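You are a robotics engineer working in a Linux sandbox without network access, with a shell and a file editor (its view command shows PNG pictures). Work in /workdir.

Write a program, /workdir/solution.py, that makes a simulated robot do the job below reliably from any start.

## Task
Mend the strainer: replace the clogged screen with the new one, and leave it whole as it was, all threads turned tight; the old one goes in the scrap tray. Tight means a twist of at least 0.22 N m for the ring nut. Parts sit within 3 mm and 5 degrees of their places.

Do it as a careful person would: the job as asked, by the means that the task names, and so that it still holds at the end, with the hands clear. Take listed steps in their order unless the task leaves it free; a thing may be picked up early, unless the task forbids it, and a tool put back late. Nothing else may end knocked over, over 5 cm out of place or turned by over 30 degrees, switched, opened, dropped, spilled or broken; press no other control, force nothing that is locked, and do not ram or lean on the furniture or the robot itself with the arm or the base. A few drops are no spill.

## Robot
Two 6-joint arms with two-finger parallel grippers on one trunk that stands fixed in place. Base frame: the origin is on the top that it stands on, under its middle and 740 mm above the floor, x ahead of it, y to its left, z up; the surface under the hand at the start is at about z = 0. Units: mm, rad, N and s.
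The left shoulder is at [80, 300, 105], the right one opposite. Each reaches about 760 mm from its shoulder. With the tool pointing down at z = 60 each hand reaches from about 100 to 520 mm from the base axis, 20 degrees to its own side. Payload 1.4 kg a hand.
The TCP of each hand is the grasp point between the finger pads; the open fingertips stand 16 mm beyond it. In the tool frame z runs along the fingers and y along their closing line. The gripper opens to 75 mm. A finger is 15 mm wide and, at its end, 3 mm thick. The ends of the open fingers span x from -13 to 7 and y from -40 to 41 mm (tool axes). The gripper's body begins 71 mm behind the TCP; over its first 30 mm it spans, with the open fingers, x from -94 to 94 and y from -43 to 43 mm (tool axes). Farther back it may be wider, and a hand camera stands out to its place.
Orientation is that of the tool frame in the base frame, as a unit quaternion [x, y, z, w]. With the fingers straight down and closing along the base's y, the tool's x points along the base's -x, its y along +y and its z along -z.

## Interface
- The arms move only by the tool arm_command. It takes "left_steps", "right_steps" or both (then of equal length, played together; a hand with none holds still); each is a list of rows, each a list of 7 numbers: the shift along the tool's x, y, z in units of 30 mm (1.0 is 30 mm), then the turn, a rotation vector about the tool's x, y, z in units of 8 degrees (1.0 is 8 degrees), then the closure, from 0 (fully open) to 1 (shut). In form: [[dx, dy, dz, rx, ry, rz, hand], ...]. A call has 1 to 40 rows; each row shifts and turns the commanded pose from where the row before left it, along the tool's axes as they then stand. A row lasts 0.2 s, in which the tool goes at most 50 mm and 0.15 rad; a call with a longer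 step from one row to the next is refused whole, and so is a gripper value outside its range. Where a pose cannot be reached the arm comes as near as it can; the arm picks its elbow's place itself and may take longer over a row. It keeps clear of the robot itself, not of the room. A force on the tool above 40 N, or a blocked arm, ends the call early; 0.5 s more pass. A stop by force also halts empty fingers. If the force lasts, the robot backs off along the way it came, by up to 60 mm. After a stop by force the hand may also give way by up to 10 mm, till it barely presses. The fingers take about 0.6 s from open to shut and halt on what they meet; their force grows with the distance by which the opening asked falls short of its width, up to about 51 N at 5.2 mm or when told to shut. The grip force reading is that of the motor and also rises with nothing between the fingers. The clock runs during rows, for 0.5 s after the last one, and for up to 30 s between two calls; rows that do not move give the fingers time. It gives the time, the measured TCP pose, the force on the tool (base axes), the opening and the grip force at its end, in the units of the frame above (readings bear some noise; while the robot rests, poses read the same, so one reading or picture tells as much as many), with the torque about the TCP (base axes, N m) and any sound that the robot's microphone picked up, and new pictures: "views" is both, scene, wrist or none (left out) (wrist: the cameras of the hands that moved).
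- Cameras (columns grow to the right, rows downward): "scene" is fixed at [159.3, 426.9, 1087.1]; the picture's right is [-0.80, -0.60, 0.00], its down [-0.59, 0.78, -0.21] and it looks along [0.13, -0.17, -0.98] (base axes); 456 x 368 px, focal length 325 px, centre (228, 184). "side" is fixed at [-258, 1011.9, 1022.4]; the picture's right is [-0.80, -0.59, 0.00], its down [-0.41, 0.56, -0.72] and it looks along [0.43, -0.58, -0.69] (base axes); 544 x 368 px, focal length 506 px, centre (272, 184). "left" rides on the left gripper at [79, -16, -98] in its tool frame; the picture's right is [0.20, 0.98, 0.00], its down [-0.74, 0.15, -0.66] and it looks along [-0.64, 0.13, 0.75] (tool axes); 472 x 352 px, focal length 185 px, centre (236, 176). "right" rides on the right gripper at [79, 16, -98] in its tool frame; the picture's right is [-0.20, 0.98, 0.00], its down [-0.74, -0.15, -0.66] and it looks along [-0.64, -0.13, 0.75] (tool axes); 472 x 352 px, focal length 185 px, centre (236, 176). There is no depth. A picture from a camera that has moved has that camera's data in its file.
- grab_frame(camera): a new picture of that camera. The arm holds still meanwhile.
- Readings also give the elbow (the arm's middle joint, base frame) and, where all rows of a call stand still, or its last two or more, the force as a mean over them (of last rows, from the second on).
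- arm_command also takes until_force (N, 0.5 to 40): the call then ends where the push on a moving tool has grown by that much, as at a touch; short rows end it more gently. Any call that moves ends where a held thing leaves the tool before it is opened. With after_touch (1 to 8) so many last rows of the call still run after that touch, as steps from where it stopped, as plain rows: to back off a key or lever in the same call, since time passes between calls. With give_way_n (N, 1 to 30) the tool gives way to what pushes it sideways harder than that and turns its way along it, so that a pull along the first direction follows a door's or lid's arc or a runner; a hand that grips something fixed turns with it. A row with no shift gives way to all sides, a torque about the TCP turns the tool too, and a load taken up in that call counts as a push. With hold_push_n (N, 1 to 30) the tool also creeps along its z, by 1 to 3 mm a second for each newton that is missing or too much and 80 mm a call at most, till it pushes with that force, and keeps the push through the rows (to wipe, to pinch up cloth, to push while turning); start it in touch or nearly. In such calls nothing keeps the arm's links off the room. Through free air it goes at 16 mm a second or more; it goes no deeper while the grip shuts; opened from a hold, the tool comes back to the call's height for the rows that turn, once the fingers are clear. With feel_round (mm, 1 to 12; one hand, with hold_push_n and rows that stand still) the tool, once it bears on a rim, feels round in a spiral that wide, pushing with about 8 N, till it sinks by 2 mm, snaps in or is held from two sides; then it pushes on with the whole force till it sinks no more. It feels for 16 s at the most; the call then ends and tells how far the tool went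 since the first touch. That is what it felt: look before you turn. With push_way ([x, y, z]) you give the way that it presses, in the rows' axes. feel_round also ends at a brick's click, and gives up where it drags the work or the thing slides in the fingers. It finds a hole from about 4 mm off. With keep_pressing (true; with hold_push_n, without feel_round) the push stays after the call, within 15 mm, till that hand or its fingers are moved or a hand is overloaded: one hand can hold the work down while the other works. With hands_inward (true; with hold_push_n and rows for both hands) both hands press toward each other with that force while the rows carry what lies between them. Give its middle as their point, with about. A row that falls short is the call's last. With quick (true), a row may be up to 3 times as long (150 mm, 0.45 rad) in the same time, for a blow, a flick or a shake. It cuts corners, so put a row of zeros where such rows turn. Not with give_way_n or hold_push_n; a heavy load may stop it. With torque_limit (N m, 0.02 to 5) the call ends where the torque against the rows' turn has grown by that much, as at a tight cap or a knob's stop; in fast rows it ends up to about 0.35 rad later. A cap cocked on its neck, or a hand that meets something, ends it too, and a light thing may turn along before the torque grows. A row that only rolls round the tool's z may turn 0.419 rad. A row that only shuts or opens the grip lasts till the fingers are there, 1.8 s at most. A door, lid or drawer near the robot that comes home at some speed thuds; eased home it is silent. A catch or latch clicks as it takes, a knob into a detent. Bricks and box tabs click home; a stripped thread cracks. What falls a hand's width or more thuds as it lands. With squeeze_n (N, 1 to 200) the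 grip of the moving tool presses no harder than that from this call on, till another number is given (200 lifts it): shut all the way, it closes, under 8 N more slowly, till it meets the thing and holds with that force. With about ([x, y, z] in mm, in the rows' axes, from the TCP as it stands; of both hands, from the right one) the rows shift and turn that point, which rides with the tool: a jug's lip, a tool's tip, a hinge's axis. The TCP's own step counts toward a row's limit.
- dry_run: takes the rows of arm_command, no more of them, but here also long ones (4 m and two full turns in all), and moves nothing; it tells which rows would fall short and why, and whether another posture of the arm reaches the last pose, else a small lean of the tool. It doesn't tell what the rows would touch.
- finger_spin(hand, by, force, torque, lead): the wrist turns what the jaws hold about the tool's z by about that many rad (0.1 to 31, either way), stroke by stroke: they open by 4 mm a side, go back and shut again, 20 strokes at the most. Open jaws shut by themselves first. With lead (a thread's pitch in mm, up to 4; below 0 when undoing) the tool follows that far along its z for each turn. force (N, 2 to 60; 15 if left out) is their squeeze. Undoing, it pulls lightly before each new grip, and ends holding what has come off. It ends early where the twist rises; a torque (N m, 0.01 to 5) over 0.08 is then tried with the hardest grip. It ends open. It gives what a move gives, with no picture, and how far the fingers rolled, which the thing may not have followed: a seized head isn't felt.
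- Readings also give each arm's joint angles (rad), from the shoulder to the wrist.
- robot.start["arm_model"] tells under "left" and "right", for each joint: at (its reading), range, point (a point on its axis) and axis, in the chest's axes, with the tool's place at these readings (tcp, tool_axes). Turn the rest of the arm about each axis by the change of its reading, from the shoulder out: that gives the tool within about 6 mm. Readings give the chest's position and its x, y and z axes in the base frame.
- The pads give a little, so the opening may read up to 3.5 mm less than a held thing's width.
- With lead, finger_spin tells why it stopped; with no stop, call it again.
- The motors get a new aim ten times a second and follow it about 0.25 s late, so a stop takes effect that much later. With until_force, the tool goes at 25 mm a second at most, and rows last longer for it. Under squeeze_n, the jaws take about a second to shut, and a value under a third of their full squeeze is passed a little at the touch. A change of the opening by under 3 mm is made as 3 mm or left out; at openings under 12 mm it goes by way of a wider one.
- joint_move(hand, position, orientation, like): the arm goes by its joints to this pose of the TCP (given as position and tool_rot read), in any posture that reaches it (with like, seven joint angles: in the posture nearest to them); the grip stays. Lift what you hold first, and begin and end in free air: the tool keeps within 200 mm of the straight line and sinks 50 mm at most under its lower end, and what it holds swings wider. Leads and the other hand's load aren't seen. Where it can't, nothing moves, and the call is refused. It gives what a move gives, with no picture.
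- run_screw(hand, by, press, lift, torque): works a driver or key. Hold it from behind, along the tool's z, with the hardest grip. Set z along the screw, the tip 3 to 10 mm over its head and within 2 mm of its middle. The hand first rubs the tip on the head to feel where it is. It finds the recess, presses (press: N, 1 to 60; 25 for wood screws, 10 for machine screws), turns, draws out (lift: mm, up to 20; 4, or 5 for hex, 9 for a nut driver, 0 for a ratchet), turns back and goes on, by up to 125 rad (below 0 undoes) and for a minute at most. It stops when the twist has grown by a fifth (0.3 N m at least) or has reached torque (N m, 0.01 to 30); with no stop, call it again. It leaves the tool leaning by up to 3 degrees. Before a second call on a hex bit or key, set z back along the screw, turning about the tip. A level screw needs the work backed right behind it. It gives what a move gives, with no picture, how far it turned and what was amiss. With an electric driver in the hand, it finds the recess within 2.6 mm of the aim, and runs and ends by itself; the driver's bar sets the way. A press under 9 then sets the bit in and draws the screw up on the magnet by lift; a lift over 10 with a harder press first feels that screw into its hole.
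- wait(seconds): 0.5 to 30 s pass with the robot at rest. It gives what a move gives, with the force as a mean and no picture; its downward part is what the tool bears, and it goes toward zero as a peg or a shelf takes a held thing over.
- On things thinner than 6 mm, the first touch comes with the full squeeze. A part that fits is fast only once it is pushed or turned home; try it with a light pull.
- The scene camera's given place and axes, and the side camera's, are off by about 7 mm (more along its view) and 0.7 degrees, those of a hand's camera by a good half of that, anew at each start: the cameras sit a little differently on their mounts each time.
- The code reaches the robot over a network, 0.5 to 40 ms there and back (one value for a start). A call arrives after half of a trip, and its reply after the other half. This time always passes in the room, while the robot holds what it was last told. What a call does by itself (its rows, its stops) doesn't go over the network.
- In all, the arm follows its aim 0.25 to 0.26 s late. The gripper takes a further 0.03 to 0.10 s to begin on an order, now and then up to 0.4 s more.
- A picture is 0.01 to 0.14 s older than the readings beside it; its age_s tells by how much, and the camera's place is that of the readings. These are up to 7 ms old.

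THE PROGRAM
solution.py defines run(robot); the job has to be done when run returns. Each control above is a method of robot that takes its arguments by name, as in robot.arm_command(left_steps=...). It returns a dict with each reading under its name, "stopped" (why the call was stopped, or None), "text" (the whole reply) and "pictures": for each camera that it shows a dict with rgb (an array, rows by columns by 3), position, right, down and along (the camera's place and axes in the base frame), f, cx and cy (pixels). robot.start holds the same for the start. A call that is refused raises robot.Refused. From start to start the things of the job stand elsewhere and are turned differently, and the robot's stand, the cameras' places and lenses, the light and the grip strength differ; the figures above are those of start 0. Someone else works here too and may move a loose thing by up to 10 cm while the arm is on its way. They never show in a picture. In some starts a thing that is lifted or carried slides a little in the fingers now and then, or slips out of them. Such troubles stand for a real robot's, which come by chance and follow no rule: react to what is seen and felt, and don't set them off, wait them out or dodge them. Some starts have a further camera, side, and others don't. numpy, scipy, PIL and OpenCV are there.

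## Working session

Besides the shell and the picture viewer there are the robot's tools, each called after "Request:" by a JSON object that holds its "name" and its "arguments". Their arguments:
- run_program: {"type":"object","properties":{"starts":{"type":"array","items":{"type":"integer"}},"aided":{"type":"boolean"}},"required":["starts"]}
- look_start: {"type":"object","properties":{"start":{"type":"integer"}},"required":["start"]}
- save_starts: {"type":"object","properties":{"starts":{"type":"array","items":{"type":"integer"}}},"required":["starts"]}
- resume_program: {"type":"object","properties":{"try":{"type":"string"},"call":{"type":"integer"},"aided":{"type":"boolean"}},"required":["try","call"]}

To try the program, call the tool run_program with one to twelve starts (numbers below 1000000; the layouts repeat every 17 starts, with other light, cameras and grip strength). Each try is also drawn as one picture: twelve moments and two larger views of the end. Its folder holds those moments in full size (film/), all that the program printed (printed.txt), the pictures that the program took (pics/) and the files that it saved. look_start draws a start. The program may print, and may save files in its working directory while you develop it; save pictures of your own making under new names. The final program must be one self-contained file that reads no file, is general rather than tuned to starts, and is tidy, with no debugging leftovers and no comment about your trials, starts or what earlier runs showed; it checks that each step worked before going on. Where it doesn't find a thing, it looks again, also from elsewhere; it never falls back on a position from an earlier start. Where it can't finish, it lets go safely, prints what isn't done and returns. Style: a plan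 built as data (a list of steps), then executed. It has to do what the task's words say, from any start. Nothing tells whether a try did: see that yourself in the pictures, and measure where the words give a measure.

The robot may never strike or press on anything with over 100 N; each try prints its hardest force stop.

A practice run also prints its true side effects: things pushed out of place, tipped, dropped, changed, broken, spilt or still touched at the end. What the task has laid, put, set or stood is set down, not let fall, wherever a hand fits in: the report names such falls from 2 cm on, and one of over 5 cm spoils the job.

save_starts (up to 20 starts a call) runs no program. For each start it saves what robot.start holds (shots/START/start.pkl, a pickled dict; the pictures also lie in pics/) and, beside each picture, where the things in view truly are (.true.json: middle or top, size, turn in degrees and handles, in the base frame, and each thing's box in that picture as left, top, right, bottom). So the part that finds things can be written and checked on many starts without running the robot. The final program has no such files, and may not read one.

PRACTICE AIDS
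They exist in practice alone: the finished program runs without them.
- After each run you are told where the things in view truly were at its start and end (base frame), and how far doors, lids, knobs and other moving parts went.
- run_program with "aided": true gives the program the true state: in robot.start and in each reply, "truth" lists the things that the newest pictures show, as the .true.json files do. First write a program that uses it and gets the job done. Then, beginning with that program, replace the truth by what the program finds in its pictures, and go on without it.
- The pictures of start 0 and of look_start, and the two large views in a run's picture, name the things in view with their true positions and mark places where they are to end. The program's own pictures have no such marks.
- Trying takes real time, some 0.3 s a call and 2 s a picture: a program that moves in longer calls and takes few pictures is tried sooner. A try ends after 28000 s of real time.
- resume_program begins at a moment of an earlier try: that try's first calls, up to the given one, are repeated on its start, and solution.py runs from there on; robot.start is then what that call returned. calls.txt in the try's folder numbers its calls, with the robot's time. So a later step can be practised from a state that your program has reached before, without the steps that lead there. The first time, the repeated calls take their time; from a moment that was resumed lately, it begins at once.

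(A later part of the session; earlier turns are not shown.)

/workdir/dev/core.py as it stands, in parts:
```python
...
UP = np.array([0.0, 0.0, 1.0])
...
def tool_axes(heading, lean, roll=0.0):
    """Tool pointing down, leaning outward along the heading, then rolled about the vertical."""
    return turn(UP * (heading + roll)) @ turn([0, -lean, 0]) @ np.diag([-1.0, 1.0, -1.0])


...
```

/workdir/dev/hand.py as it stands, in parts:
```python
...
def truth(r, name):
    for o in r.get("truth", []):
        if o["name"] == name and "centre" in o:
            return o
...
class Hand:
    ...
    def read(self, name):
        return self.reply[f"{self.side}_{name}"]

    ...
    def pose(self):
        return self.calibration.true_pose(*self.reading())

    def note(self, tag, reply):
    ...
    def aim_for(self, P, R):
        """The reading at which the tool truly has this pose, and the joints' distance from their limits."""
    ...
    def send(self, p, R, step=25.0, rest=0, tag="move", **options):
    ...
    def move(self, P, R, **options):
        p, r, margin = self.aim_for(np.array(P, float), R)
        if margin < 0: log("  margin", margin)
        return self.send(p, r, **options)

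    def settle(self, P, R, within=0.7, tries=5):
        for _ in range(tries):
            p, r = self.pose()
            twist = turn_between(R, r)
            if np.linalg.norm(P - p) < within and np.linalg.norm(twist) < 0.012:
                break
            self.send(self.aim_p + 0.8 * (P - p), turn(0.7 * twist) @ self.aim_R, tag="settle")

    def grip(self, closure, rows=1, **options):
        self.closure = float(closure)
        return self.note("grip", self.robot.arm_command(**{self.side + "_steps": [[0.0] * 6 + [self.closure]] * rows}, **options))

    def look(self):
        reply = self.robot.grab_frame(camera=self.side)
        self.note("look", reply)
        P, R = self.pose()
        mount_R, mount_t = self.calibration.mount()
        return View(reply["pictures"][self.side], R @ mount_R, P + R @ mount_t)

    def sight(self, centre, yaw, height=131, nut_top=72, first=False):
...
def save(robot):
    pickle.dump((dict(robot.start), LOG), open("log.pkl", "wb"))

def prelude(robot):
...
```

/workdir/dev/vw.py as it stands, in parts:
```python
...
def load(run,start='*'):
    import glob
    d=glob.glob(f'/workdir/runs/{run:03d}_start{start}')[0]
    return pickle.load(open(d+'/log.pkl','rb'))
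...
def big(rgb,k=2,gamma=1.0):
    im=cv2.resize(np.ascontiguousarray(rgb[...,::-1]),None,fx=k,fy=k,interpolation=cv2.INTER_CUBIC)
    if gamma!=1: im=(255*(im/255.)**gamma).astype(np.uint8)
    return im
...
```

Request:
{"name": "run_program", "arguments": {"starts": [2], "aided": true}}

```text
start 2: the program ran to its end; ended at 92 s after 18 calls; force stops 0; side effects: filter bowl is still touched; picture: runs/004_start2/film.png
truly, at the start (base frame, mm): screen middle [285.0, 219.0, 39.0], turned -17.0 degrees; strainer bowl middle [250.0, 50.0, 93.0], turned -90.0 degrees; ring nut middle [250.0, 50.0, 62.0], turned -90.0 degrees; clogged screen middle [250.0, 50.0, 83.0], turned -90.0 degrees; scrap tray top [250.0, -220.0, 4.0], turned -90.0 degrees; scrap tray middle [250.0, -220.0, 20.0], turned -90.0 degrees; leaflet middle [554.0, 55.0, 133.0], turned -94.0 degrees
truly, at the end (base frame, mm): screen middle [285.0, 219.0, 39.0], turned -17.0 degrees; strainer bowl middle [250.0, 50.0, 93.0], turned -91.0 degrees; ring nut middle [250.0, 50.0, 63.0], turned 15.0 degrees; clogged screen middle [250.0, 50.0, 83.0], turned -90.0 degrees; scrap tray top [250.0, -220.0, 4.0], turned -90.0 degrees; scrap tray middle [250.0, -220.0, 20.0], turned -90.0 degrees; leaflet middle [554.0, 55.0, 133.0], turned -94.0 degrees
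```

```bash
cd /workdir/runs/004_start2; cut -c1-420 log.txt | grep -v " side "
```

```text
1 move 1.8 P [300.3 300.  194.7] z [16.8 -0.2] lag [ 0.3  0.  -0.3] F [2.7, -1.1, 3.0] Tz 0.02 gap 75.1 0.2 
2 move 4.5 P [221.8  89.  206.1] z [ 11.8 -15.3] lag [-1.   3.1  1.1] F [0.1, 1.0, -1.0] Tz 0.03 gap 75.1 0.1 
3 look 4.5 P [221.8  89.  206.1] z [ 11.8 -15.3] lag [-1.   3.1  1.1] F [0.1, 1.0, -1.0] Tz 0.03 gap 75.1 0.1 scre[285, 219, 39] y-17 t0 stra[250, 50, 93] y-90 t0 ring[250, 50, 62] y-90 t0 clog[250, 50, 83] y-90 t0
  mount [ 77.  -16.1 -94.2] 0.9583333333333334
  sight {'plate': (81, 0.99), 'red': (34, 0.89)} dP [ 13.5   7.1 -10.1] dR [ 6.3  0.1 -1.1] P [235.3  96.1 196. ]
4 move 6.9 P [235.9  54.  169.9] z [10.7 -2.6] lag [ 0.3  0.8 -0.1] F [0.3, -1.6, 1.6] Tz 0.0 gap 75.1 0.0 
5 look 6.9 P [235.9  54.  169.9] z [10.7 -2.6] lag [ 0.3  0.8 -0.1] F [0.3, -1.6, 1.6] Tz 0.0 gap 75.1 0.0 scre[285, 219, 39] y-17 t0 stra[250, 50, 93] y-90 t0 ring[250, 50, 62] y-90 t0 clog[250, 50, 83] y-90 t0
  sight {'plate': (86, 1.0), 'red': (38, 1.0)} dP [0.9 1.9 0.1] dR [-0.1 -0.1  0.1] P [236.8  55.9 170.1]
6 move 10.7 P [250.8  65.4 170.3] z [ -0.5 -11.3] lag [0.1 0.7 0.2] F [-2.3, 2.4, -3.1] Tz 0.1 gap 75.1 0.1 
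7 look 10.7 P [250.8  65.4 170.3] z [ -0.5 -11.3] lag [0.1 0.7 0.2] F [-2.3, 2.4, -3.1] Tz 0.1 gap 75.1 0.1 scre[285, 219, 39] y-17 t0 stra[250, 50, 93] y-90 t0 ring[250, 50, 62] y-90 t0 clog[250, 50, 83] y-90 t0
  sight {'plate': (63, 1.0), 'red': (31, 0.82)} dP [-2.2 -0.4 -1.4] dR [ 0.1  0.2 -0.2] P [248.6  65.  168.9]
8 move 12.9 P [240.6  62.  169. ] z [ 6.4 -8.9] lag [-0.4  0.2 -1.1] F [0.6, -1.4, 0.6] Tz -0.02 gap 75.1 0.2 
9 look 12.9 P [240.6  62.  169. ] z [ 6.4 -8.9] lag [-0.4  0.2 -1.1] F [0.6, -1.4, 0.6] Tz -0.02 gap 75.1 0.2 scre[285, 219, 39] y-17 t0 stra[250, 50, 93] y-90 t0 ring[250, 50, 62] y-90 t0 clog[250, 50, 83] y-90 t0
  sight {'plate': (70, 0.99), 'red': (37, 0.97)} dP [0.1 0.  0.2] dR [ 0.3 -0.   0.1] P [240.8  62.  169.1]
10 move 14.3 P [250.   51.2 111.8] z [ 3.5 -4.7] lag [-0.   1.2  1.8] F [-1.0, 0.9, -1.3] Tz -0.01 gap 75.1 0.1 
11 look 14.3 P [250.   51.2 111.8] z [ 3.5 -4.7] lag [-0.   1.2  1.8] F [-1.0, 0.9, -1.3] Tz -0.01 gap 75.1 0.1 scre[285, 219, 39] y-17 t0 stra[250, 50, 93] y-90 t0 ring[250, 50, 62] y-90 t0 clog[250, 50, 83] y-90 t0
  sight {'plate': (67, 1.0), 'red': (34, 0.94)} dP [ 0.  -1.6  0.5] dR [ 0.1 -0.  -0.1] P [250.   49.6 112.3]
12 move 15.3 P [249.8  50.8  71.7] z [ 0.2 -0.4] lag [-0.3  0.9  3.7] F [-2.5, 2.0, -0.5] Tz 0.03 gap 75.1 0.1 
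13 settle 16.0 P [249.7  50.2  67.6] z [ 0.1 -0.1] lag [-0.5  0.8  2.6] F [0.3, 0.4, 0.7] Tz 0.03 gap 75.1 0.2 
14 look 16.0 P [249.7  50.2  67.6] z [ 0.1 -0.1] lag [-0.5  0.8  2.6] F [0.3, 0.4, 0.7] Tz 0.03 gap 75.1 0.2 scre[285, 219, 39] y-17 t0 stra[250, 50, 93] y-90 t0 ring[250, 50, 62] y-90 t0 clog[250, 50, 83] y-90 t0
  sight {'plate': (68, 0.96), 'red': (25, 0.69)} dP [0.9 0.  0.2] dR [ 0.2  0.1 -0. ] P [250.6  50.2  67.9]
15 spin {'by': -3.14, 'force': 25, 'lead': -2} 91.7 P [253.   49.4  86.4] z [-2.6  0.2] lag [ 5.6  1.5 26.7] F [-0.6, -0.2, -0.6] Tz -0.01 gap 39.4 25.4 fingers rolled: -1.955 strokes: 4 stopped: the grip shut on nothing 
16 look 91.7 P [253.   49.4  86.4] z [-2.6  0.2] lag [ 5.6  1.5 26.7] F [-0.6, -0.2, -0.6] Tz -0.01 gap 39.4 25.4 scre[285, 219, 39] y-17 t0 stra[250, 50, 93] y-91 t0 ring[250, 50, 63] y15 t0 clog[250, 50, 83] y-90 t0
18 grip 92.5 P [253.   49.4  86.5] z [-2.6  0.2] lag [ 5.6  1.5 26.8] F [-1.0, 0.1, 1.1] Tz 0.01 gap 39.1 51.0 
```

View /workdir/runs/004_start2/film.png

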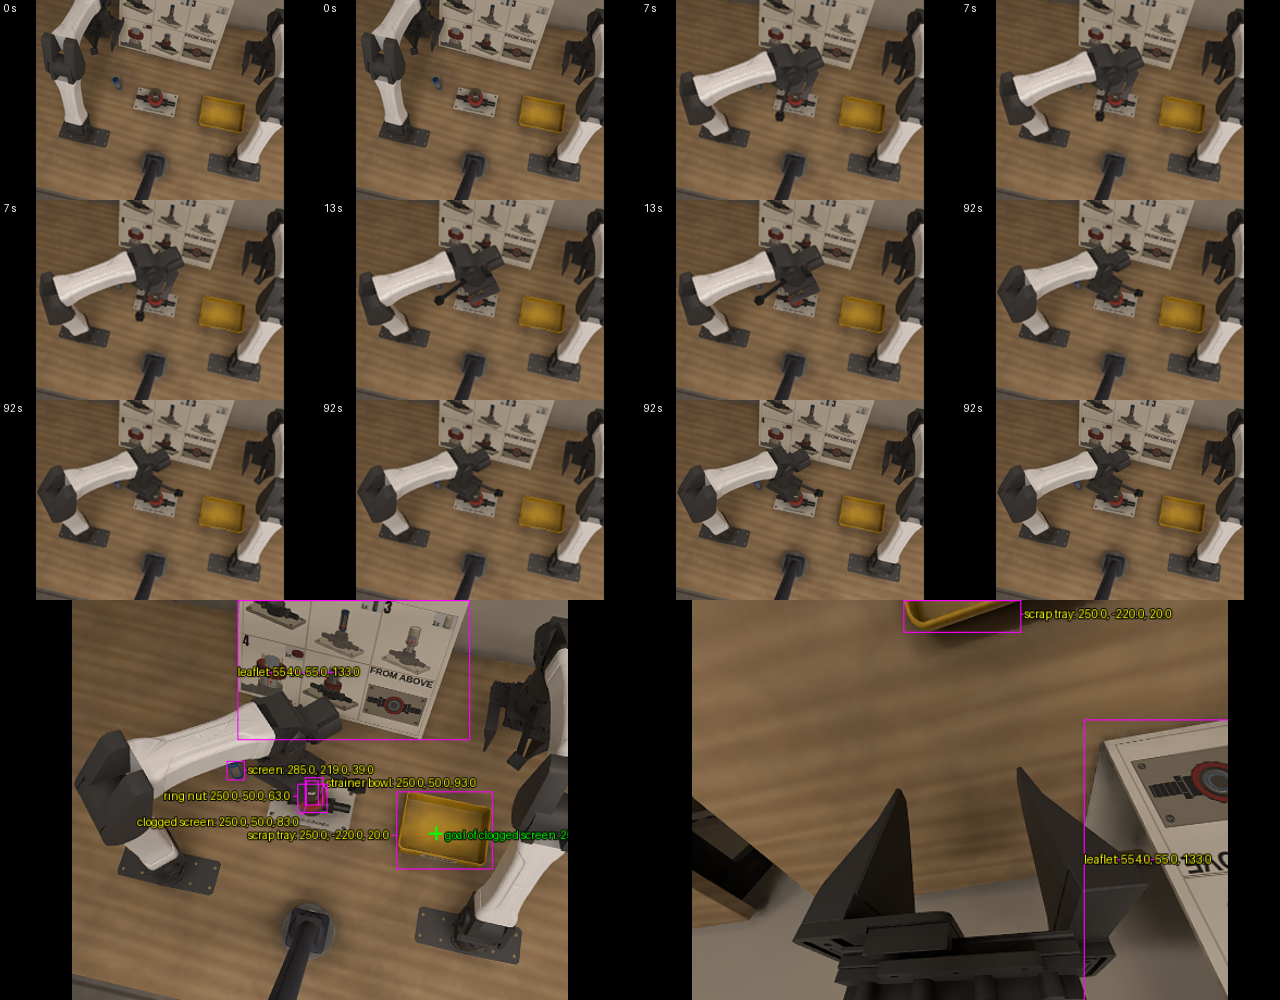

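```bash
cd /workdir/runs/004_start2; tail -8 calls.txt; cd /workdir/dev; python3 - <<'EOF'
from vw import *
st,log=load(4,2)
P=[r['pictures']['left']['rgb'] for tag,_,_,r in log if tag=='look']
print(log[14][3]['text'])
cv2.imwrite('/workdir/view/a.png',np.hstack([big(p[20:300,80:400],1.5,0.7) for p in P[-3:]]))
EOF
```

```text
11 14.3 s grab_frame
12 15.3 s arm_command
13 16.0 s arm_command
14 16.1 s grab_frame
15 91.7 s finger_spin
16 91.7 s grab_frame
17 91.7 s grab_frame
18 92.5 s arm_command
clock: 91.7
left_position: [246.5, 39.7, 102.7]
left_tool_rot: [-0.591, 0.805, -0.036, -0.041]
left_force: [-0.6, -0.2, -0.6]
left_mean force: [-0.02, 0.03, 0.32]
left_ft_torque: [0.0, 0.01, -0.01]
left_finger_gap: 39.4
left_finger_force: 25.4
left_joint angles: [0.78, 0.045, 0.0, 1.892, 1.148, 1.48, 2.051]
left_elbow: [83.0, 278.2, 369.0]
right_position: [398.2, -296.0, 121.3]
right_tool_rot: [-0.002, 1.0, 0.003, -0.011]
right_force: [0.5, 0.0, -1.1]
right_mean force: [0.04, -0.02, -0.28]
right_ft_torque: [0.03, -0.03, 0.02]
right_finger_gap: 75.1
right_finger_force: 0.1
right_joint angles: [0.009, 0.454, 0.0, 1.286, 1.422, 1.566, 0.005]
right_elbow: [196.1, -299.1, 341.9]
chest position: [0.2, 0.2, 105.0]
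chest axes: [[1.0, 0.0, 0.0], [0.0, 1.0, 0.0], [0.0, 0.0, 1.0]]
fingers rolled: -1.955
strokes: 4
stopped: the grip shut on nothing
```

View /workdir/view/a.png

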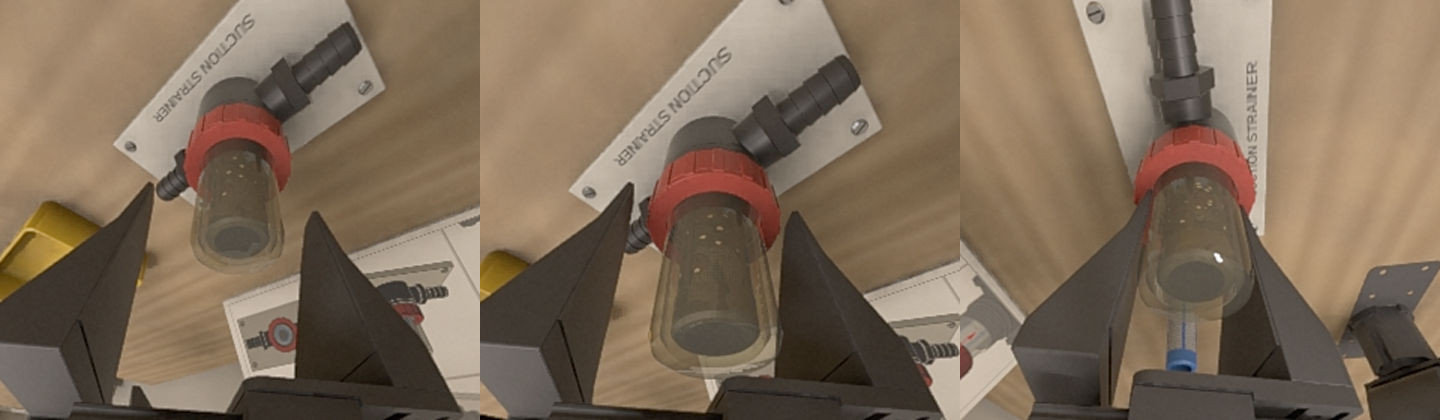

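```bash
cd /workdir/dev; python3 - <<'EOF'
s=open('hand.py').read()
s=s.replace('''    def grip(self''','''    def trace(self, poses, rest=0, tag="trace", **options):
        """One row for each true pose."""
        rows = []
        for P, R in poses:
            p, r, _ = self.aim_for(P, R)
            twist = Rotation.from_matrix(self.aim_R.T @ r).as_rotvec()
            rows.append([*(self.aim_R.T @ (p - self.aim_p) / 30).tolist(), *(twist / np.radians(8)).tolist(), self.closure])
            self.aim_p, self.aim_R = p, r
        rows += [[0.0] * 6 + [self.closure]] * rest
        return self.note(tag, self.robot.arm_command(**{self.side + "_steps": rows}, **options))

    def sweep(self, c, hd, z0, z1, a0, a1, rate=0.13, **options):
        n = int(np.ceil(abs(a1 - a0) / rate))
        return self.trace([(c + UP * (z0 + (z1 - z0) * k), tool_axes(hd, 0, a0 + (a1 - a0) * k)) for k in np.arange(1, n + 1) / n], **options)

    def grip(self''')
open('hand.py','w').write(s)
EOF
cat > e4.py <<'EOF'
def run(robot):
    try:
        H, c, yaw, hd, u = prelude(robot)
        H.move(c + UP * 110, tool_axes(hd, 0.1), rest=1); H.sight(c, yaw)
        R = tool_axes(hd, 0, -1.05); z = 66
        H.move(c + UP * z, R); H.settle(c + UP * z, R); H.sight(c, yaw); H.settle(c + UP * z, R)
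        for i in range(12):
            H.grip(1.0, squeeze_n=30)
            H.sweep(c, hd, z, z + 1, -1.05, 1.05, tag="undo")
            z += 1
            z0 = H.pose()[0][2]
            H.send(H.aim_p + UP * 6, H.aim_R, tag="pull", rest=2)
            H.look()
            rise = H.pose()[0][2] - z0
            H.send(H.aim_p - UP * 6, H.aim_R, tag="unpull")
            H.grip(0.0)
            log("RISE", i, rise)
            H.sweep(c, hd, z, z, 1.05, -1.05, tag="back")
            H.sight(c, yaw, nut_top=None)
    finally:
        save(robot)
EOF
cat core.py hand.py e4.py > ../solution.py
```

```text
(no output)
```

Request:
{"name": "run_program", "arguments": {"starts": [2], "aided": true}}

```text
start 2: the program ran to its end; ended at 172 s after 115 calls; force stops 0; side effects: none; picture: runs/005_start2/film.png
truly, at the start (base frame, mm): screen middle [285.0, 219.0, 39.0], turned -17.0 degrees; strainer bowl middle [250.0, 50.0, 93.0], turned -90.0 degrees; ring nut middle [250.0, 50.0, 62.0], turned -90.0 degrees; clogged screen middle [250.0, 50.0, 83.0], turned -90.0 degrees; scrap tray top [250.0, -220.0, 4.0], turned -90.0 degrees; scrap tray middle [250.0, -220.0, 20.0], turned -90.0 degrees; leaflet middle [554.0, 55.0, 133.0], turned -94.0 degrees
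truly, at the end (base frame, mm): screen middle [285.0, 219.0, 39.0], turned -17.0 degrees; strainer bowl middle [250.0, 50.0, 93.0], turned -90.0 degrees; ring nut middle [250.0, 50.0, 70.0], turned -105.0 degrees; clogged screen middle [250.0, 50.0, 83.0], turned -90.0 degrees; scrap tray top [250.0, -220.0, 4.0], turned -90.0 degrees; scrap tray middle [250.0, -220.0, 20.0], turned -90.0 degrees; leaflet middle [554.0, 55.0, 133.0], turned -94.0 degrees
```

```bash
cd /workdir/runs/005_start2; tail -n +18 log.txt | sed -E 's/scre\[[^]]*\] y-?[0-9]+ t[0-9]+//; s/clog.*//' | awk '/look/{sub(/ P .*gap/,"")} !/unpull|back|grip.*gap 7/{print}' | cut -c1-200 | head -90
```

```text
12 move 17.3 P [250.  50.  68.] z [-0.1 -0.2] lag [0. 0. 2.] F [1.4, -2.1, 1.1] Tz 0.05 gap 75.1 0.1 
13 settle 18.1 P [249.4  50.9  65.6] z [-0.1  0. ] lag [-0.6  0.8  1.2] F [1.5, -0.7, 1.0] Tz 0.03 gap 75.1 0.2 
14 settle 18.8 P [249.4  50.8  65.4] z [-0.2 -0.1] lag [-1.1  1.4  0.7] F [0.4, 1.2, 0.0] Tz 0.0 gap 75.1 0.1 
15 settle 19.5 P [249.7  50.9  65.7] z [-0.1  0. ] lag [-1.2  2.1  0.5] F [-0.8, 0.8, -0.8] Tz 0.02 gap 75.1 0.1 
16 settle 20.3 P [250.2  49.6  65.7] z [ 0. -0.] lag [-1.   1.6  0.3] F [0.9, -0.2, 0.4] Tz -0.04 gap 75.1 0.2 
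17 look 20.3 75.1 0.2  stra[250, 50, 93] y-90 t0 ring[250, 50, 62] y-90 t0 
  sight {'plate': (37, 0.55), 'red': (25, 0.69)} dP [-0.1  0.8  0.5] dR [ 0.2 -0.7 -0.6] P [250.1  50.4  66.2]
18 settle 21.2 P [250.3  50.5  65.5] z [0.5 0.3] lag [-0.6  2.  -0.3] F [-0.2, -1.5, -0.1] Tz -0.06 gap 75.1 0.0 
19 settle 21.9 P [249.8  49.7  65.4] z [0.3 0.3] lag [-0.9  1.6 -0.8] F [-0.2, 2.0, -0.3] Tz 0.02 gap 75.1 0.1 
20 grip 23.4 P [250.6  48.6  65.8] z [0.5 0.2] lag [-0.1  0.5 -0.3] F [1.0, -0.4, 1.3] Tz -0.02 gap 57.4 30.3 
21 undo 27.4 P [251.2  49.1  65.5] z [0.2 0.6] lag [ 1.1 -1.  -1.6] F [-0.8, -0.1, -0.8] Tz -0.1 gap 57.1 29.8 
22 pull 28.5 P [250.8  49.7  66.2] z [0.1 0.7] lag [ 0.7 -0.4 -7. ] F [-0.3, 0.3, -3.2] Tz -0.05 gap 57.1 29.8 
23 look 28.5 57.1 29.8  stra[250, 50, 93] y-90 t0 ring[250, 50, 63] y29 t0 
RISE 0 0.6839775961158523
27 look 34.2 75.1 0.0  stra[250, 50, 93] y-90 t0 ring[250, 50, 63] y29 t0 
  sight {'plate': (41, 0.61)} dP [ 0.4  0.4 -0.9] dR [-0.1  0.2  0.2] P [251.8  51.9  64.7]
28 grip 35.9 P [251.8  51.7  64.7] z [-0.1  0.2] lag [ 1.5  1.3 -1.4] F [-0.8, 2.9, -0.3] Tz -0.03 gap 57.1 30.2 
29 undo 39.8 P [248.9  48.6  66.5] z [0.2 0.3] lag [-1.1 -1.6 -1.6] F [2.3, -5.1, 0.7] Tz -0.1 gap 56.8 28.9 
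30 pull 41.0 P [248.6  49.   66.5] z [0.1 0.5] lag [-1.4 -1.1 -7.6] F [-0.4, -3.5, 0.2] Tz -0.06 gap 56.8 29.3 
31 look 41.0 56.8 29.3  stra[250, 50, 93] y-90 t0 ring[250, 50, 64] y148 t0 
RISE 1 0.04798942425234998
35 look 46.6 74.8 0.1  stra[250, 50, 93] y-90 t0 ring[250, 50, 64] y149 t0 
  sight {'plate': (39, 0.58)} dP [-0.1 -0.   0. ] dR [0.  0.1 0. ] P [249.6  50.6  67. ]
36 grip 48.4 P [251.   50.3  67.5] z [0.2 0.1] lag [ 1.1  0.4 -0.5] F [0.3, -3.0, 0.9] Tz -0.01 gap 56.8 30.5 
37 undo 52.4 P [250.   48.6  68. ] z [0.6 0.7] lag [-0.1 -1.5 -1.1] F [1.5, -3.8, 1.1] Tz -0.11 gap 56.5 30.1 
38 pull 53.5 P [249.7  49.1  68.3] z [0.4 0.8] lag [-0.5 -1.1 -6.9] F [-0.3, -2.6, -1.0] Tz -0.08 gap 56.5 29.4 
39 look 53.5 56.5 29.4  stra[250, 50, 93] y-90 t0 ring[250, 50, 65] y-94 t0 
RISE 2 0.29758923937973236
43 look 59.2 74.5 0.0  stra[250, 50, 93] y-90 t0 ring[250, 50, 65] y-94 t0 
  sight {'plate': (40, 0.6)} dP [ 0.1  0.2 -0.1] dR [ 0.1 -0.   0. ] P [250.3  51.   68.3]
44 grip 61.0 P [251.3  50.6  67.3] z [0.2 0.1] lag [ 1.2  0.4 -1.6] F [1.1, -1.1, 0.8] Tz 0.06 gap 57.1 30.8 
45 undo 64.9 P [250.5  49.   68.1] z [0.6 0.5] lag [ 0.4 -1.1 -2. ] F [1.9, -4.2, 0.3] Tz -0.07 gap 57.1 29.0 
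46 pull 66.1 P [249.9  49.2  68.3] z [0.5 0.6] lag [-0.2 -0.9 -7.9] F [-0.1, -1.4, -0.7] Tz -0.01 gap 57.1 28.8 
47 look 66.1 57.1 28.8  stra[250, 50, 93] y-90 t0 ring[250, 50, 65] y25 t0 
RISE 3 0.1625254155297
51 look 71.8 75.1 0.0  stra[250, 50, 93] y-90 t0 ring[250, 50, 65] y25 t0 
  sight {'plate': (44, 0.64)} dP [-0.  -0.  -0.1] dR [-0.   0.   0.1] P [250.1  52.1  69. ]
52 grip 73.6 P [251.2  50.4  69.4] z [ 0.2 -0. ] lag [ 1.2  0.4 -0.5] F [1.7, 0.1, 0.7] Tz -0.06 gap 57.4 30.3 
53 undo 77.7 P [250.5  48.7  70. ] z [0.4 0.7] lag [ 0.4 -1.4 -1.1] F [3.9, -6.8, 0.9] Tz -0.11 gap 57.1 29.5 
54 pull 78.8 P [250.1  49.4  70. ] z [0.5 0.7] lag [ 0.  -0.7 -7.1] F [-0.1, -0.6, -0.8] Tz -0.1 gap 57.1 29.7 
55 look 78.8 57.1 29.7  stra[250, 50, 93] y-90 t0 ring[250, 50, 66] y144 t0 
RISE 4 0.020114752971508665
59 look 84.5 75.1 0.1  stra[250, 50, 93] y-90 t0 ring[250, 50, 66] y143 t0 
  sight {'plate': (42, 0.63)} dP [-0.1 -0.  -0.2] dR [-0.  0. -0.] P [249.7  51.6  69.9]
60 grip 86.2 P [251.5  50.9  69.8] z [0.1 0.1] lag [ 1.7  0.9 -1.1] F [-0.9, 2.3, -0.4] Tz -0.03 gap 56.8 30.3 
61 undo 90.1 P [250.3  48.6  71.2] z [0.3 0.6] lag [ 0.2 -1.5 -0.9] F [-0.8, -0.3, -0.4] Tz -0.1 gap 56.8 29.7 
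62 pull 91.2 P [249.9  49.2  71.6] z [0.3 0.6] lag [-0.2 -0.9 -6.6] F [-1.5, -1.5, -1.7] Tz -0.07 gap 56.8 30.0 
63 look 91.2 56.8 30.0  stra[250, 50, 93] y-90 t0 ring[250, 50, 67] y-98 t0 
RISE 5 0.37288246221460497
67 look 96.9 74.5 0.0  stra[250, 50, 93] y-90 t0 ring[250, 50, 67] y-97 t0 
  sight {'plate': (42, 0.63)} dP [-0.3 -0.1  0. ] dR [0.  0.1 0.1] P [249.5  51.   72. ]
68 grip 98.5 P [250.8  50.1  71.6] z [-0.   0.4] lag [ 1.1  0.1 -0.5] F [0.0, -0.2, 0.3] Tz 0.0 gap 56.8 30.2 
69 undo 102.5 P [250.9  48.8  72.2] z [0.7 0.6] lag [ 0.8 -1.3 -0.9] F [1.9, -3.6, 0.1] Tz -0.1 gap 56.8 29.7 
70 pull 103.6 P [250.4  49.5  72.5] z [0.4 0.9] lag [ 0.3 -0.6 -6.6] F [-0.4, -2.4, -1.2] Tz -0.08 gap 56.8 29.7 
71 look 103.6 56.8 29.7  stra[250, 50, 93] y-90 t0 ring[250, 50, 68] y20 t0 
RISE 6 0.3601143906685138
75 look 109.2 74.8 0.1  stra[250, 50, 93] y-90 t0 ring[250, 50, 68] y20 t0 
  sight {'plate': (39, 0.57)} dP [0.1 0.1 0.1] dR [ 0. -0. -0.] P [250.6  51.9  71.4]
76 grip 111.0 P [251.8  51.1  71.8] z [0.2 0.1] lag [ 1.7  0.9 -1.3] F [1.1, -0.9, 0.6] Tz -0.02 gap 57.4 30.4 
77 undo 115.0 P [250.7  48.4  72.1] z [0.9 0.7] lag [ 0.6 -1.7 -1.9] F [1.8, -4.5, 1.8] Tz -0.11 gap 57.1 29.3 
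78 pull 116.1 P [250.   49.7  72.6] z [0.6 0.9] lag [-0.1 -0.4 -7.5] F [-2.1, -0.6, -2.5] Tz -0.07 gap 57.1 29.4 
79 look 116.1 57.1 29.4  stra[250, 50, 93] y-90 t0 ring[250, 50, 69] y139 t0 
RISE 7 0.4417887450492941
83 look 122.2 75.1 0.0  stra[250, 50, 93] y-90 t0 ring[250, 50, 69] y140 t0 
  sight {'plate': (41, 0.61)} dP [ 0.2  0.1 -0. ] dR [ 0.  -0.1  0. ] P [250.4  51.5  73. ]
84 grip 123.8 P [251.6  51.2  73. ] z [0.2 0.2] lag [ 1.4  1.1 -1. ] F [1.4, 0.8, -0.5] Tz 0.08 gap 57.1 30.2 
85 undo 127.8 P [249.9  48.7  73.4] z [0.3 0.5] lag [-0.2 -1.4 -1.6] F [1.3, -1.9, 0.4] Tz -0.09 gap 57.1 30.2 
86 pull 128.9 P [249.4  49.3  73.9] z [0.2 0.5] lag [-0.7 -0.8 -7.2] F [-1.3, 0.3, -2.9] Tz -0.13 gap 57.1 30.0 
87 look 128.9 57.1 30.0  stra[250, 50, 93] y-90 t0 ring[250, 50, 70] y-101 t0 
RISE 8 0.4217277022661534
91 look 134.6 75.1 0.1  stra[250, 50, 93] y-90 t0 ring[250, 50, 70] y-101 t0 
  sight {'plate': (41, 0.6)} dP [-0.1 -0.1 -0.1] dR [-0.  0. -0.] P [249.7  50.4  74.2]
92 grip 136.4 P [250.8  49.8  73.6] z [0.1 0.1] lag [ 0.9 -0.1 -1.3] F [-0.3, -0.1, 0.0] Tz 0.04 gap 56.5 30.3 
93 undo 140.3 P [250.8  49.3  74.8] z [ 0.1 -0.2] lag [ 0.9 -0.7 -1.1] F [2.6, -3.5, 1.4] Tz -0.09 gap 56.5 30.7 
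94 pull 141.4 P [250.1  50.5  78.6] z [-0.   0.2] lag [ 0.1  0.5 -3.5] F [0.0, 0.3, -0.8] Tz -0.03 gap 56.5 29.8 
95 look 141.4 56.5 29.8  stra[249, 51, 94] y-90 t2 ring[249, 51, 75] y18 t2 
RISE 9 3.778430546560216
99 look 147.1 74.5 0.0  stra[250, 50, 93] y-90 t0 ring[250, 50, 70] y17 t0 
  sight {'plate': (43, 0.64)} dP [ 0.2 -0.   0.1] dR [ 0.  -0.   0.1] P [249.3  51.2  74. ]
100 grip 148.7 P [251.4  50.1  74.7] z [0.3 0.1] lag [ 1.3  0.1 -1.4] F [0.6, -1.1, 0.7] Tz 0.03 gap 57.1 30.5 
101 undo 152.7 P [250.5  49.2  76. ] z [0.2 0.1] lag [ 0.5 -0.8 -1. ] F [3.3, -3.5, 1.2] Tz -0.06 gap 57.1 30.4 
102 pull 153.8 P [249.7  49.7  78.8] z [-0.   0.4] lag [-0.4 -0.2 -4.2] F [0.0, -0.1, -2.2] Tz -0.04 gap 57.1 29.3 
103 look 153.8 57.1 29.3  stra[249, 51, 93] y-90 t0 ring[249, 51, 74] y135 t2 
RISE 10 2.8584791784347914
107 look 159.4 75.1 0.0  stra[250, 50, 93] y-90 t0 ring[250, 50, 70] y134 t0 
  sight {'plate': (40, 0.59)} dP [0.  0.1 0. ] dR [-0.  -0.  -0.1] P [250.1  50.9  74.4]
108 grip 161.0 P [251.2  51.1  75.1] z [0.2 0.3] lag [ 1.3  1.  -2. ] F [-0.6, 1.9, 0.0] Tz 0.06 gap 57.4 30.4 
109 undo 165.0 P [249.9  48.6  75.5] z [-0.  -0.1] lag [-0.1 -1.5 -2.4] F [1.3, -1.5, 0.5] Tz -0.03 gap 57.4 30.8 
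110 pull 166.1 P [249.2  49.5  79.5] z [0.  0.3] lag [-0.9 -0.5 -4.5] F [-1.3, 0.9, -1.9] Tz 0.0 gap 57.4 30.6 
111 look 166.1 57.4 30.6  stra[250, 50, 93] y-90 t0 ring[249, 51, 74] y-107 t2 
```

```bash
cd /workdir/dev
cat > e5.py <<'EOF'
def undo(H, c, yaw, hd):
    H.move(c + UP * 110, tool_axes(hd, 0.1), rest=1); H.sight(c, yaw)
    R = tool_axes(hd, 0, -1.1); z = 66
    H.move(c + UP * z, R); H.settle(c + UP * z, R, 1.2)
    for i in range(10):
        if i: H.sweep(c, hd, z, z, 1.1, -1.1, tag="back")
        H.grip(1.0, squeeze_n=30)
        H.sweep(c, hd, z, z + .85, -1.1, 1.1, tag="undo"); z += .85
        H.grip(0.0)
    H.sweep(c, hd, z, 90, 1.1, 0, tag="back")

def line(H, P0, P1, R, step=10, **kw):
    n = int(np.ceil(np.linalg.norm(P1 - P0) / step))
    return H.trace([(P0 + (P1 - P0) * k, R) for k in np.arange(1, n + 1) / n], **kw)

def polar(H, P):
    d = P - H.chain.base; return np.arctan2(d[1], d[0])

def run(robot):
    try:
        H, c, yaw, hd, u = prelude(robot)
        undo(H, c, yaw, hd)
        log("=====BOWL")
        R = tool_axes(hd, 0.35); G = c + UP * 106
        H.move(G, R); H.sight(c, yaw, nut_top=80); H.settle(G, R)
        H.grip(1.0, squeeze_n=25); H.look()
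        line(H, G, G + UP * 20, R, 4, rest=1); H.look()
        line(H, G + UP * 20, G + UP * 90, R, 8, rest=1); H.look()
        park = np.array([360., 130, 0]); Rp = tool_axes(polar(H, park), 0.35)
        H.move(park + UP * 196, Rp); line(H, park + UP * 196, park + UP * 70, Rp, 15); H.look()
        for z in (60, 54, 50, 46, 42):
            H.move(park + UP * z, Rp, rest=2, tag="down")
        H.look(); H.grip(0.0); H.look()
        H.move(park + UP * 150, Rp); H.look()
        log("=====OLD")
        H.move(c + UP * 160, R, rest=1); H.sight(c, yaw, nut_top=None)
        G = c + UP * 100
        H.move(G, R); H.sight(c, yaw, nut_top=None); H.settle(G, R)
        H.grip(1.0, squeeze_n=25); H.look()
        for dz in (5, 10, 15, 20, 30):
            H.move(G + UP * dz, R, rest=2, tag="pull")
        H.look()
        H.move(G + UP * 60, R, rest=1); H.look()
        t = np.array([*truth(robot.start, "scrap tray")["centre"][:2], 0]) + [0, 40, 0]; Rt = tool_axes(polar(H, t), 0.35)
        H.move(t + UP * 130, Rt); H.look()
        for z in (75, 66, 62, 58, 54):
            H.move(t + UP * z, Rt, rest=2, tag="down")
        H.look(); H.grip(0.0); H.move(t + UP * 130, Rt); H.look()
        log("=====EMPTY")
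        H.move(c + UP * 150, R, rest=1); H.sight(c, yaw, height=62, nut_top=None)
        H.move(c + UP * 100 + 30 * u, tool_axes(hd, 0), rest=1); H.sight(c, yaw, height=62, nut_top=None)
        H.move(c + UP * 150, R, rest=1)
        log("=====NEW")
        s = np.array([*truth(robot.start, "screen")["centre"][:2], 0]); Rs = tool_axes(polar(H, s), 0.35)
        H.move(s + UP * 150, Rs, rest=1); H.look()
        H.move(s + UP * 100, Rs, rest=1); H.look()
        H.move(s + UP * 56, Rs); H.settle(s + UP * 56, Rs); H.look()
        H.grip(1.0, squeeze_n=25); H.look()
        H.move(s + UP * 150, Rs, rest=1); H.look()
        H.move(c + UP * 150, R); H.move(c + UP * 128, R); H.settle(c + UP * 128, R); H.look()
    finally:
        save(robot)
EOF
cat core.py hand.py e5.py > ../solution.py
```

```text
(no output)
```

Request:
{"name": "run_program", "arguments": {"starts": [2], "aided": true}}

```text
start 2: the program ran to its end; ended at 199 s after 137 calls; force stops 0; side effects: filter screen is still touched; picture: runs/006_start2/film.png
truly, at the start (base frame, mm): screen middle [285.0, 219.0, 39.0], turned -17.0 degrees; strainer bowl middle [250.0, 50.0, 93.0], turned -90.0 degrees; ring nut middle [250.0, 50.0, 62.0], turned -90.0 degrees; clogged screen middle [250.0, 50.0, 83.0], turned -90.0 degrees; scrap tray top [250.0, -220.0, 4.0], turned -90.0 degrees; scrap tray middle [250.0, -220.0, 20.0], turned -90.0 degrees; leaflet middle [554.0, 55.0, 133.0], turned -94.0 degrees
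truly, at the end (base frame, mm): screen middle [247.0, 51.0, 110.0], turned -50.0 degrees; strainer bowl middle [362.0, 126.0, 35.0], turned -68.0 degrees; ring nut middle [362.0, 126.0, 10.0], turned 102.0 degrees; clogged screen middle [246.0, -153.0, 43.0], turned -104.0 degrees; scrap tray top [250.0, -219.0, 4.0], turned -90.0 degrees; scrap tray middle [250.0, -219.0, 20.0], turned -90.0 degrees; leaflet middle [554.0, 55.0, 133.0], turned -94.0 degrees
```

```bash
cd /workdir/runs/006_start2; sed -n '/=====BOWL/,$p' log.txt | awk '/look/{sub(/ P .*gap/,"")} !/settle/{print}' | sed -E 's/ y-?[0-9]+ t/ t/g; s/Tz [-0-9.]+//; s/,//g'| cut -c1-170
```

```text
=====BOWL
54 move 123.7 P [250.7  50.2 103.3] z [ 11.5 -15. ] lag [ 0.8  0.1 -2.9] F [1.2 -1.0 1.3]  gap 75.1 0.1 
55 look 123.7 75.1 0.1 scre[285 219 39] t0 stra[250 50 93] t0 ring[250 50 70] t0 clog[250 50 83] t0
  sight {'plate': (56 0.98) 'red': (28 0.74)} dP [0.4 0.1 0. ] dR [0.3 0.3 0. ] P [251.2  50.3 103.3]
61 grip 129.5 P [250.1  49.3 108.3] z [ 12.1 -15.9] lag [-0.5 -0.2 -2.8] F [-0.7 0.8 -1.5]  gap 40.0 24.4 
62 look 129.5 40.0 24.4 scre[285 219 39] t0 stra[249 49 94] t2 ring[250 50 70] t0 clog[250 50 83] t0
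63 trace 131.3 P [249.3  50.6 120.4] z [ 11.5 -15.2] lag [-0.6  0.4 -5.7] F [-2.0 2.7 -4.3]  gap 40.0 23.6 
64 look 131.3 40.0 23.6 scre[285 219 39] t0 stra[248 51 106] t2 ring[249 51 75] t2 clog[250 50 83] t0
65 trace 133.9 P [250.   49.9 191.7] z [ 11.5 -15.3] lag [ 0.1 -0.2 -4.4] F [-1.1 2.0 -3.9]  gap 40.0 24.1 
66 look 133.9 40.0 24.1 scre[285 219 39] t0 stra[247 51 178] t2 ring[248 51 146] t2 clog[250 50 83] t0
67 move 135.6 P [359.1 129.2 192.6] z [16.5 -9.6] lag [-0.8 -0.9 -3.6] F [-3.9 2.2 -5.0]  gap 40.0 24.0 
68 trace 138.0 P [360.  128.4  67.9] z [16.6 -9.5] lag [ 0.  -1.7 -2.2] F [2.2 -1.8 0.5]  gap 40.0 24.0 
69 look 138.0 40.0 24.0 scre[285 219 39] t0 stra[361 126 58] t2 ring[362 126 26] t2 clog[250 50 83] t0
70 down 139.1 P [359.1 128.4  57.9] z [16.6 -9.5] lag [-0.9 -1.7 -2.2] F [-0.2 -0.4 0.0]  gap 40.0 23.8 
71 down 140.3 P [358.7 128.7  51.7] z [16.6 -9.5] lag [-1.3 -1.4 -2.4] F [0.2 0.1 -1.0]  gap 40.0 23.7 
72 down 141.4 P [359.5 128.6  48.3] z [16.6 -9.5] lag [-0.5 -1.4 -1.7] F [-0.7 -0.1 -0.1]  gap 40.0 24.2 
73 down 142.6 P [359.5 128.6  45.4] z [16.7 -9.5] lag [-0.5 -1.5 -0.7] F [-0.2 -0.7 1.1]  gap 40.0 23.7 
74 down 143.7 P [359.4 128.3  45.2] z [16.7 -9.5] lag [-0.8 -1.7  3.1] F [0.7 -0.7 4.1]  gap 40.0 23.8 
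75 look 143.7 40.0 23.8 scre[285 219 39] t0 stra[361 125 36] t2 ring[362 126 10] t0 clog[250 50 83] t0
76 grip 144.8 P [359.4 128.2  42.2] z [17.  -9.8] lag [-0.7 -1.9  0.2] F [-0.7 0.6 0.9]  gap 75.1 0.0 
77 look 144.8 75.1 0.0 scre[285 219 39] t0 stra[362 126 35] t0 ring[362 126 10] t0 clog[250 50 83] t0
78 move 146.4 P [358.9 128.1 144.1] z [16.5 -9.6] lag [-1.  -2.1 -6. ] F [1.5 0.3 -1.4]  gap 75.1 0.0 
79 look 146.4 75.1 0.0 scre[285 219 39] t0 stra[362 126 35] t0 ring[362 126 10] t0 clog[250 50 83] t0
=====OLD
80 move 148.4 P [251.2  46.5 155.8] z [ 11.4 -15.7] lag [ 1.3 -3.6 -4.1] F [1.3 -0.2 0.4]  gap 75.1 0.1 
81 look 148.4 75.1 0.1 scre[285 219 39] t0 stra[362 126 35] t0 ring[362 126 10] t0 clog[250 50 83] t0
  sight {'plate': (49 1.0)} dP [ 0.1 -0.  -0.2] dR [-0.1 -0.1  0.1] P [251.2  46.5 155.6]
82 move 149.6 P [249.3  48.1  99.4] z [ 11.5 -15.6] lag [-0.7 -1.9 -0.6] F [1.0 -0.6 0.6]  gap 75.1 0.1 
83 look 149.6 75.1 0.1 scre[285 219 39] t0 stra[362 126 35] t0 ring[362 126 10] t0 clog[250 50 83] t0
  sight {'plate': (56 1.0)} dP [-0.1 -0.1  0. ] dR [-0.   0.  -0.1] P [249.2  48.   99.4]
89 grip 156.0 P [251.   49.4 102. ] z [ 12.1 -15.6] lag [-0.3 -1.5 -2.6] F [0.2 -0.4 -0.3]  gap 27.0 24.1 
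90 look 156.0 27.0 24.1 scre[285 219 39] t0 stra[362 126 35] t0 ring[362 126 10] t0 clog[250 50 83] t1
91 pull 157.2 P [250.2  48.9 101.9] z [ 11.8 -15.8] lag [ 0.3 -1.2 -3. ] F [-0.1 -1.2 0.6]  gap 27.0 24.3 
92 pull 158.3 P [250.1  48.9 105.8] z [ 11.7 -15.7] lag [ 0.2 -1.2 -4.1] F [-2.2 0.6 -0.7]  gap 27.0 24.4 
93 pull 159.5 P [249.9  48.8 109.5] z [ 11.8 -15.6] lag [-0.  -1.4 -5.4] F [-0.3 0.3 -2.4]  gap 27.0 24.2 
94 pull 160.6 P [249.4  49.4 114.1] z [ 11.6 -15.5] lag [-0.5 -0.8 -5.9] F [0.1 1.4 -0.9]  gap 27.0 23.9 
95 pull 161.7 P [249.2  49.8 123.2] z [ 11.5 -15.3] lag [-0.6 -0.4 -6.9] F [1.1 0.4 -1.6]  gap 27.0 24.2 
96 look 161.7 27.0 24.2 scre[285 219 39] t0 stra[362 126 35] t0 ring[362 126 10] t0 clog[247 51 104] t1
97 move 162.9 P [249.5  49.5 154.5] z [ 11.6 -15.4] lag [-0.4 -0.6 -5.6] F [0.5 1.7 -2.3]  gap 27.0 24.1 
98 look 162.9 27.0 24.1 scre[285 219 39] t0 stra[362 126 35] t0 ring[362 126 10] t0 clog[247 51 136] t1
  margin -1.0
99 move 165.3 P [ 248.6 -153.8  130.4] z [  7.6 -17.9] lag [-1.6 26.8 -0.8] F [-2.6 7.0 -3.5]  gap 27.0 24.4 left hand out of reach approached as far as the arm can: row 
100 look 165.3 27.0 24.4 scre[285 219 39] t0 stra[362 126 35] t0 ring[362 126 10] t0 clog[245 -153 116] t1
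101 down 166.8 P [ 248.5 -153.3   71.6] z [  7.6 -17.4] lag [-1.5 26.6 -5. ] F [1.8 -3.7 1.3]  gap 27.0 25.0 
102 down 168.0 P [ 247.7 -152.    63. ] z [  7.5 -17.3] lag [-2.2 27.9 -4.8] F [1.2 -2.0 0.2]  gap 27.0 24.0 
103 down 169.1 P [ 248.1 -153.    58.8] z [  7.7 -17.5] lag [-1.9 26.9 -4.8] F [0.1 -2.6 0.4]  gap 27.0 24.0 
104 down 170.2 P [ 248.4 -153.5   58.5] z [  7.7 -17.8] lag [-1.6 26.5 -1.1] F [0.8 -3.5 1.6]  gap 27.0 23.9 
105 down 171.4 P [ 248.2 -153.5   58.3] z [  7.8 -17.8] lag [-1.9 26.7  2.8] F [1.4 -3.5 3.4]  gap 27.0 24.2 
106 look 171.4 27.0 24.2 scre[285 219 39] t0 stra[362 126 35] t0 ring[362 126 10] t0 clog[246 -154 43] t1
107 grip 172.5 P [ 248.2 -152.8   55.7] z [  7.6 -17.7] lag [-1.8 27.3  0.1] F [0.7 0.2 0.6]  gap 75.1 0.1 
  margin -1.0
108 move 173.9 P [ 249.8 -153.1  131.1] z [  7.9 -18.2] lag [-0.4 27.5 -0.1] F [-3.6 8.2 -3.5]  gap 75.1 0.0 
109 look 173.9 75.1 0.0 scre[285 219 39] t0 stra[362 126 35] t0 ring[362 126 10] t0 clog[246 -153 43] t0
=====EMPTY
110 move 176.6 P [242.   73.4 149.8] z [ 12.2 -15.2] lag [-7.7 23.2 -1.3] F [-0.6 0.7 -1.6]  gap 75.1 0.0 
111 look 176.6 75.1 0.0 scre[285 219 39] t0 stra[362 126 35] t0 ring[362 126 10] t0 clog[246 -153 43] t0
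  sight {'plate': (75 1.0)} dP [ 0.1 -0.1 -0. ] dR [-0. -0. -0.] P [242.   73.4 149.8]
112 move 178.2 P [259.6  53.1 101. ] z [ 0.  -0.1] lag [-8.3 27.  -0.4] F [-1.8 2.5 -1.7]  gap 75.1 0.0 
113 look 178.2 75.1 0.0 scre[285 219 39] t0 stra[362 126 35] t0 ring[362 126 10] t0 clog[246 -153 43] t0
  sight {'plate': (83 1.0)} dP [ 0.5 -0.2  0.4] dR [-0.2 -0.1 -0. ] P [260.   53.  101.4]
114 move 179.8 P [242.2  76.2 150.8] z [ 12.  -14.9] lag [-7.6 26.1 -0.6] F [1.8 -1.0 1.9]  gap 75.1 0.1 
=====NEW
115 move 182.2 P [272.1 245.  151.5] z [18.4 -6.2] lag [-11.8  26.6   0.5] F [0.4 -0.7 0.6]  gap 75.1 0.0 
116 look 182.2 75.1 0.0 scre[285 219 39] t0 stra[362 126 35] t0 ring[362 126 10] t0 clog[246 -153 43] t0
117 move 183.5 P [271.2 245.7 101.1] z [18.2 -6.2] lag [-12.6  27.5   0. ] F [-0.1 -0.3 0.5]  gap 75.1 0.0 
118 look 183.5 75.1 0.0 scre[285 219 39] t0 stra[362 126 35] t0 ring[362 126 10] t0 clog[246 -153 43] t0
119 move 184.5 P [271.6 246.1  58.9] z [18.4 -6.2] lag [-12.2  28.1   1.8] F [1.3 -0.5 1.6]  gap 75.1 0.2 
125 look 188.2 75.1 0.0 scre[285 219 39] t0 stra[362 126 35] t0 ring[362 126 10] t0 clog[246 -153 43] t0
126 grip 191.1 P [284.6 219.5  57.3] z [18.1 -6.5] lag [-12.   28.7  -1.6] F [-0.5 0.3 0.5]  gap 27.0 24.1 
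127 look 191.1 27.0 24.1 scre[285 218 39] t0 stra[362 126 35] t0 ring[362 126 10] t0 clog[246 -153 43] t0
128 move 192.7 P [269.8 244.3 149.3] z [18.  -6.1] lag [-14.   25.8  -1.8] F [-1.9 0.9 -3.9]  gap 27.0 24.2 
129 look 192.7 27.0 24.2 scre[267 243 130] t0 stra[362 126 35] t0 ring[362 126 10] t0 clog[246 -153 43] t0
130 move 194.8 P [240.7  79.1 149.1] z [ 12.2 -14.7] lag [-9.  28.9 -2.4] F [-0.5 1.9 0.1]  gap 27.0 24.3 
131 move 195.6 P [241.3  77.7 129.6] z [ 12.2 -14.9] lag [-8.5 27.6  0.2] F [1.6 -2.0 0.8]  gap 27.0 24.1 
137 look 199.3 27.0 23.9 scre[247 51 110] t1 stra[362 126 35] t0 ring[362 126 10] t0 clog[246 -153 43] t0
```

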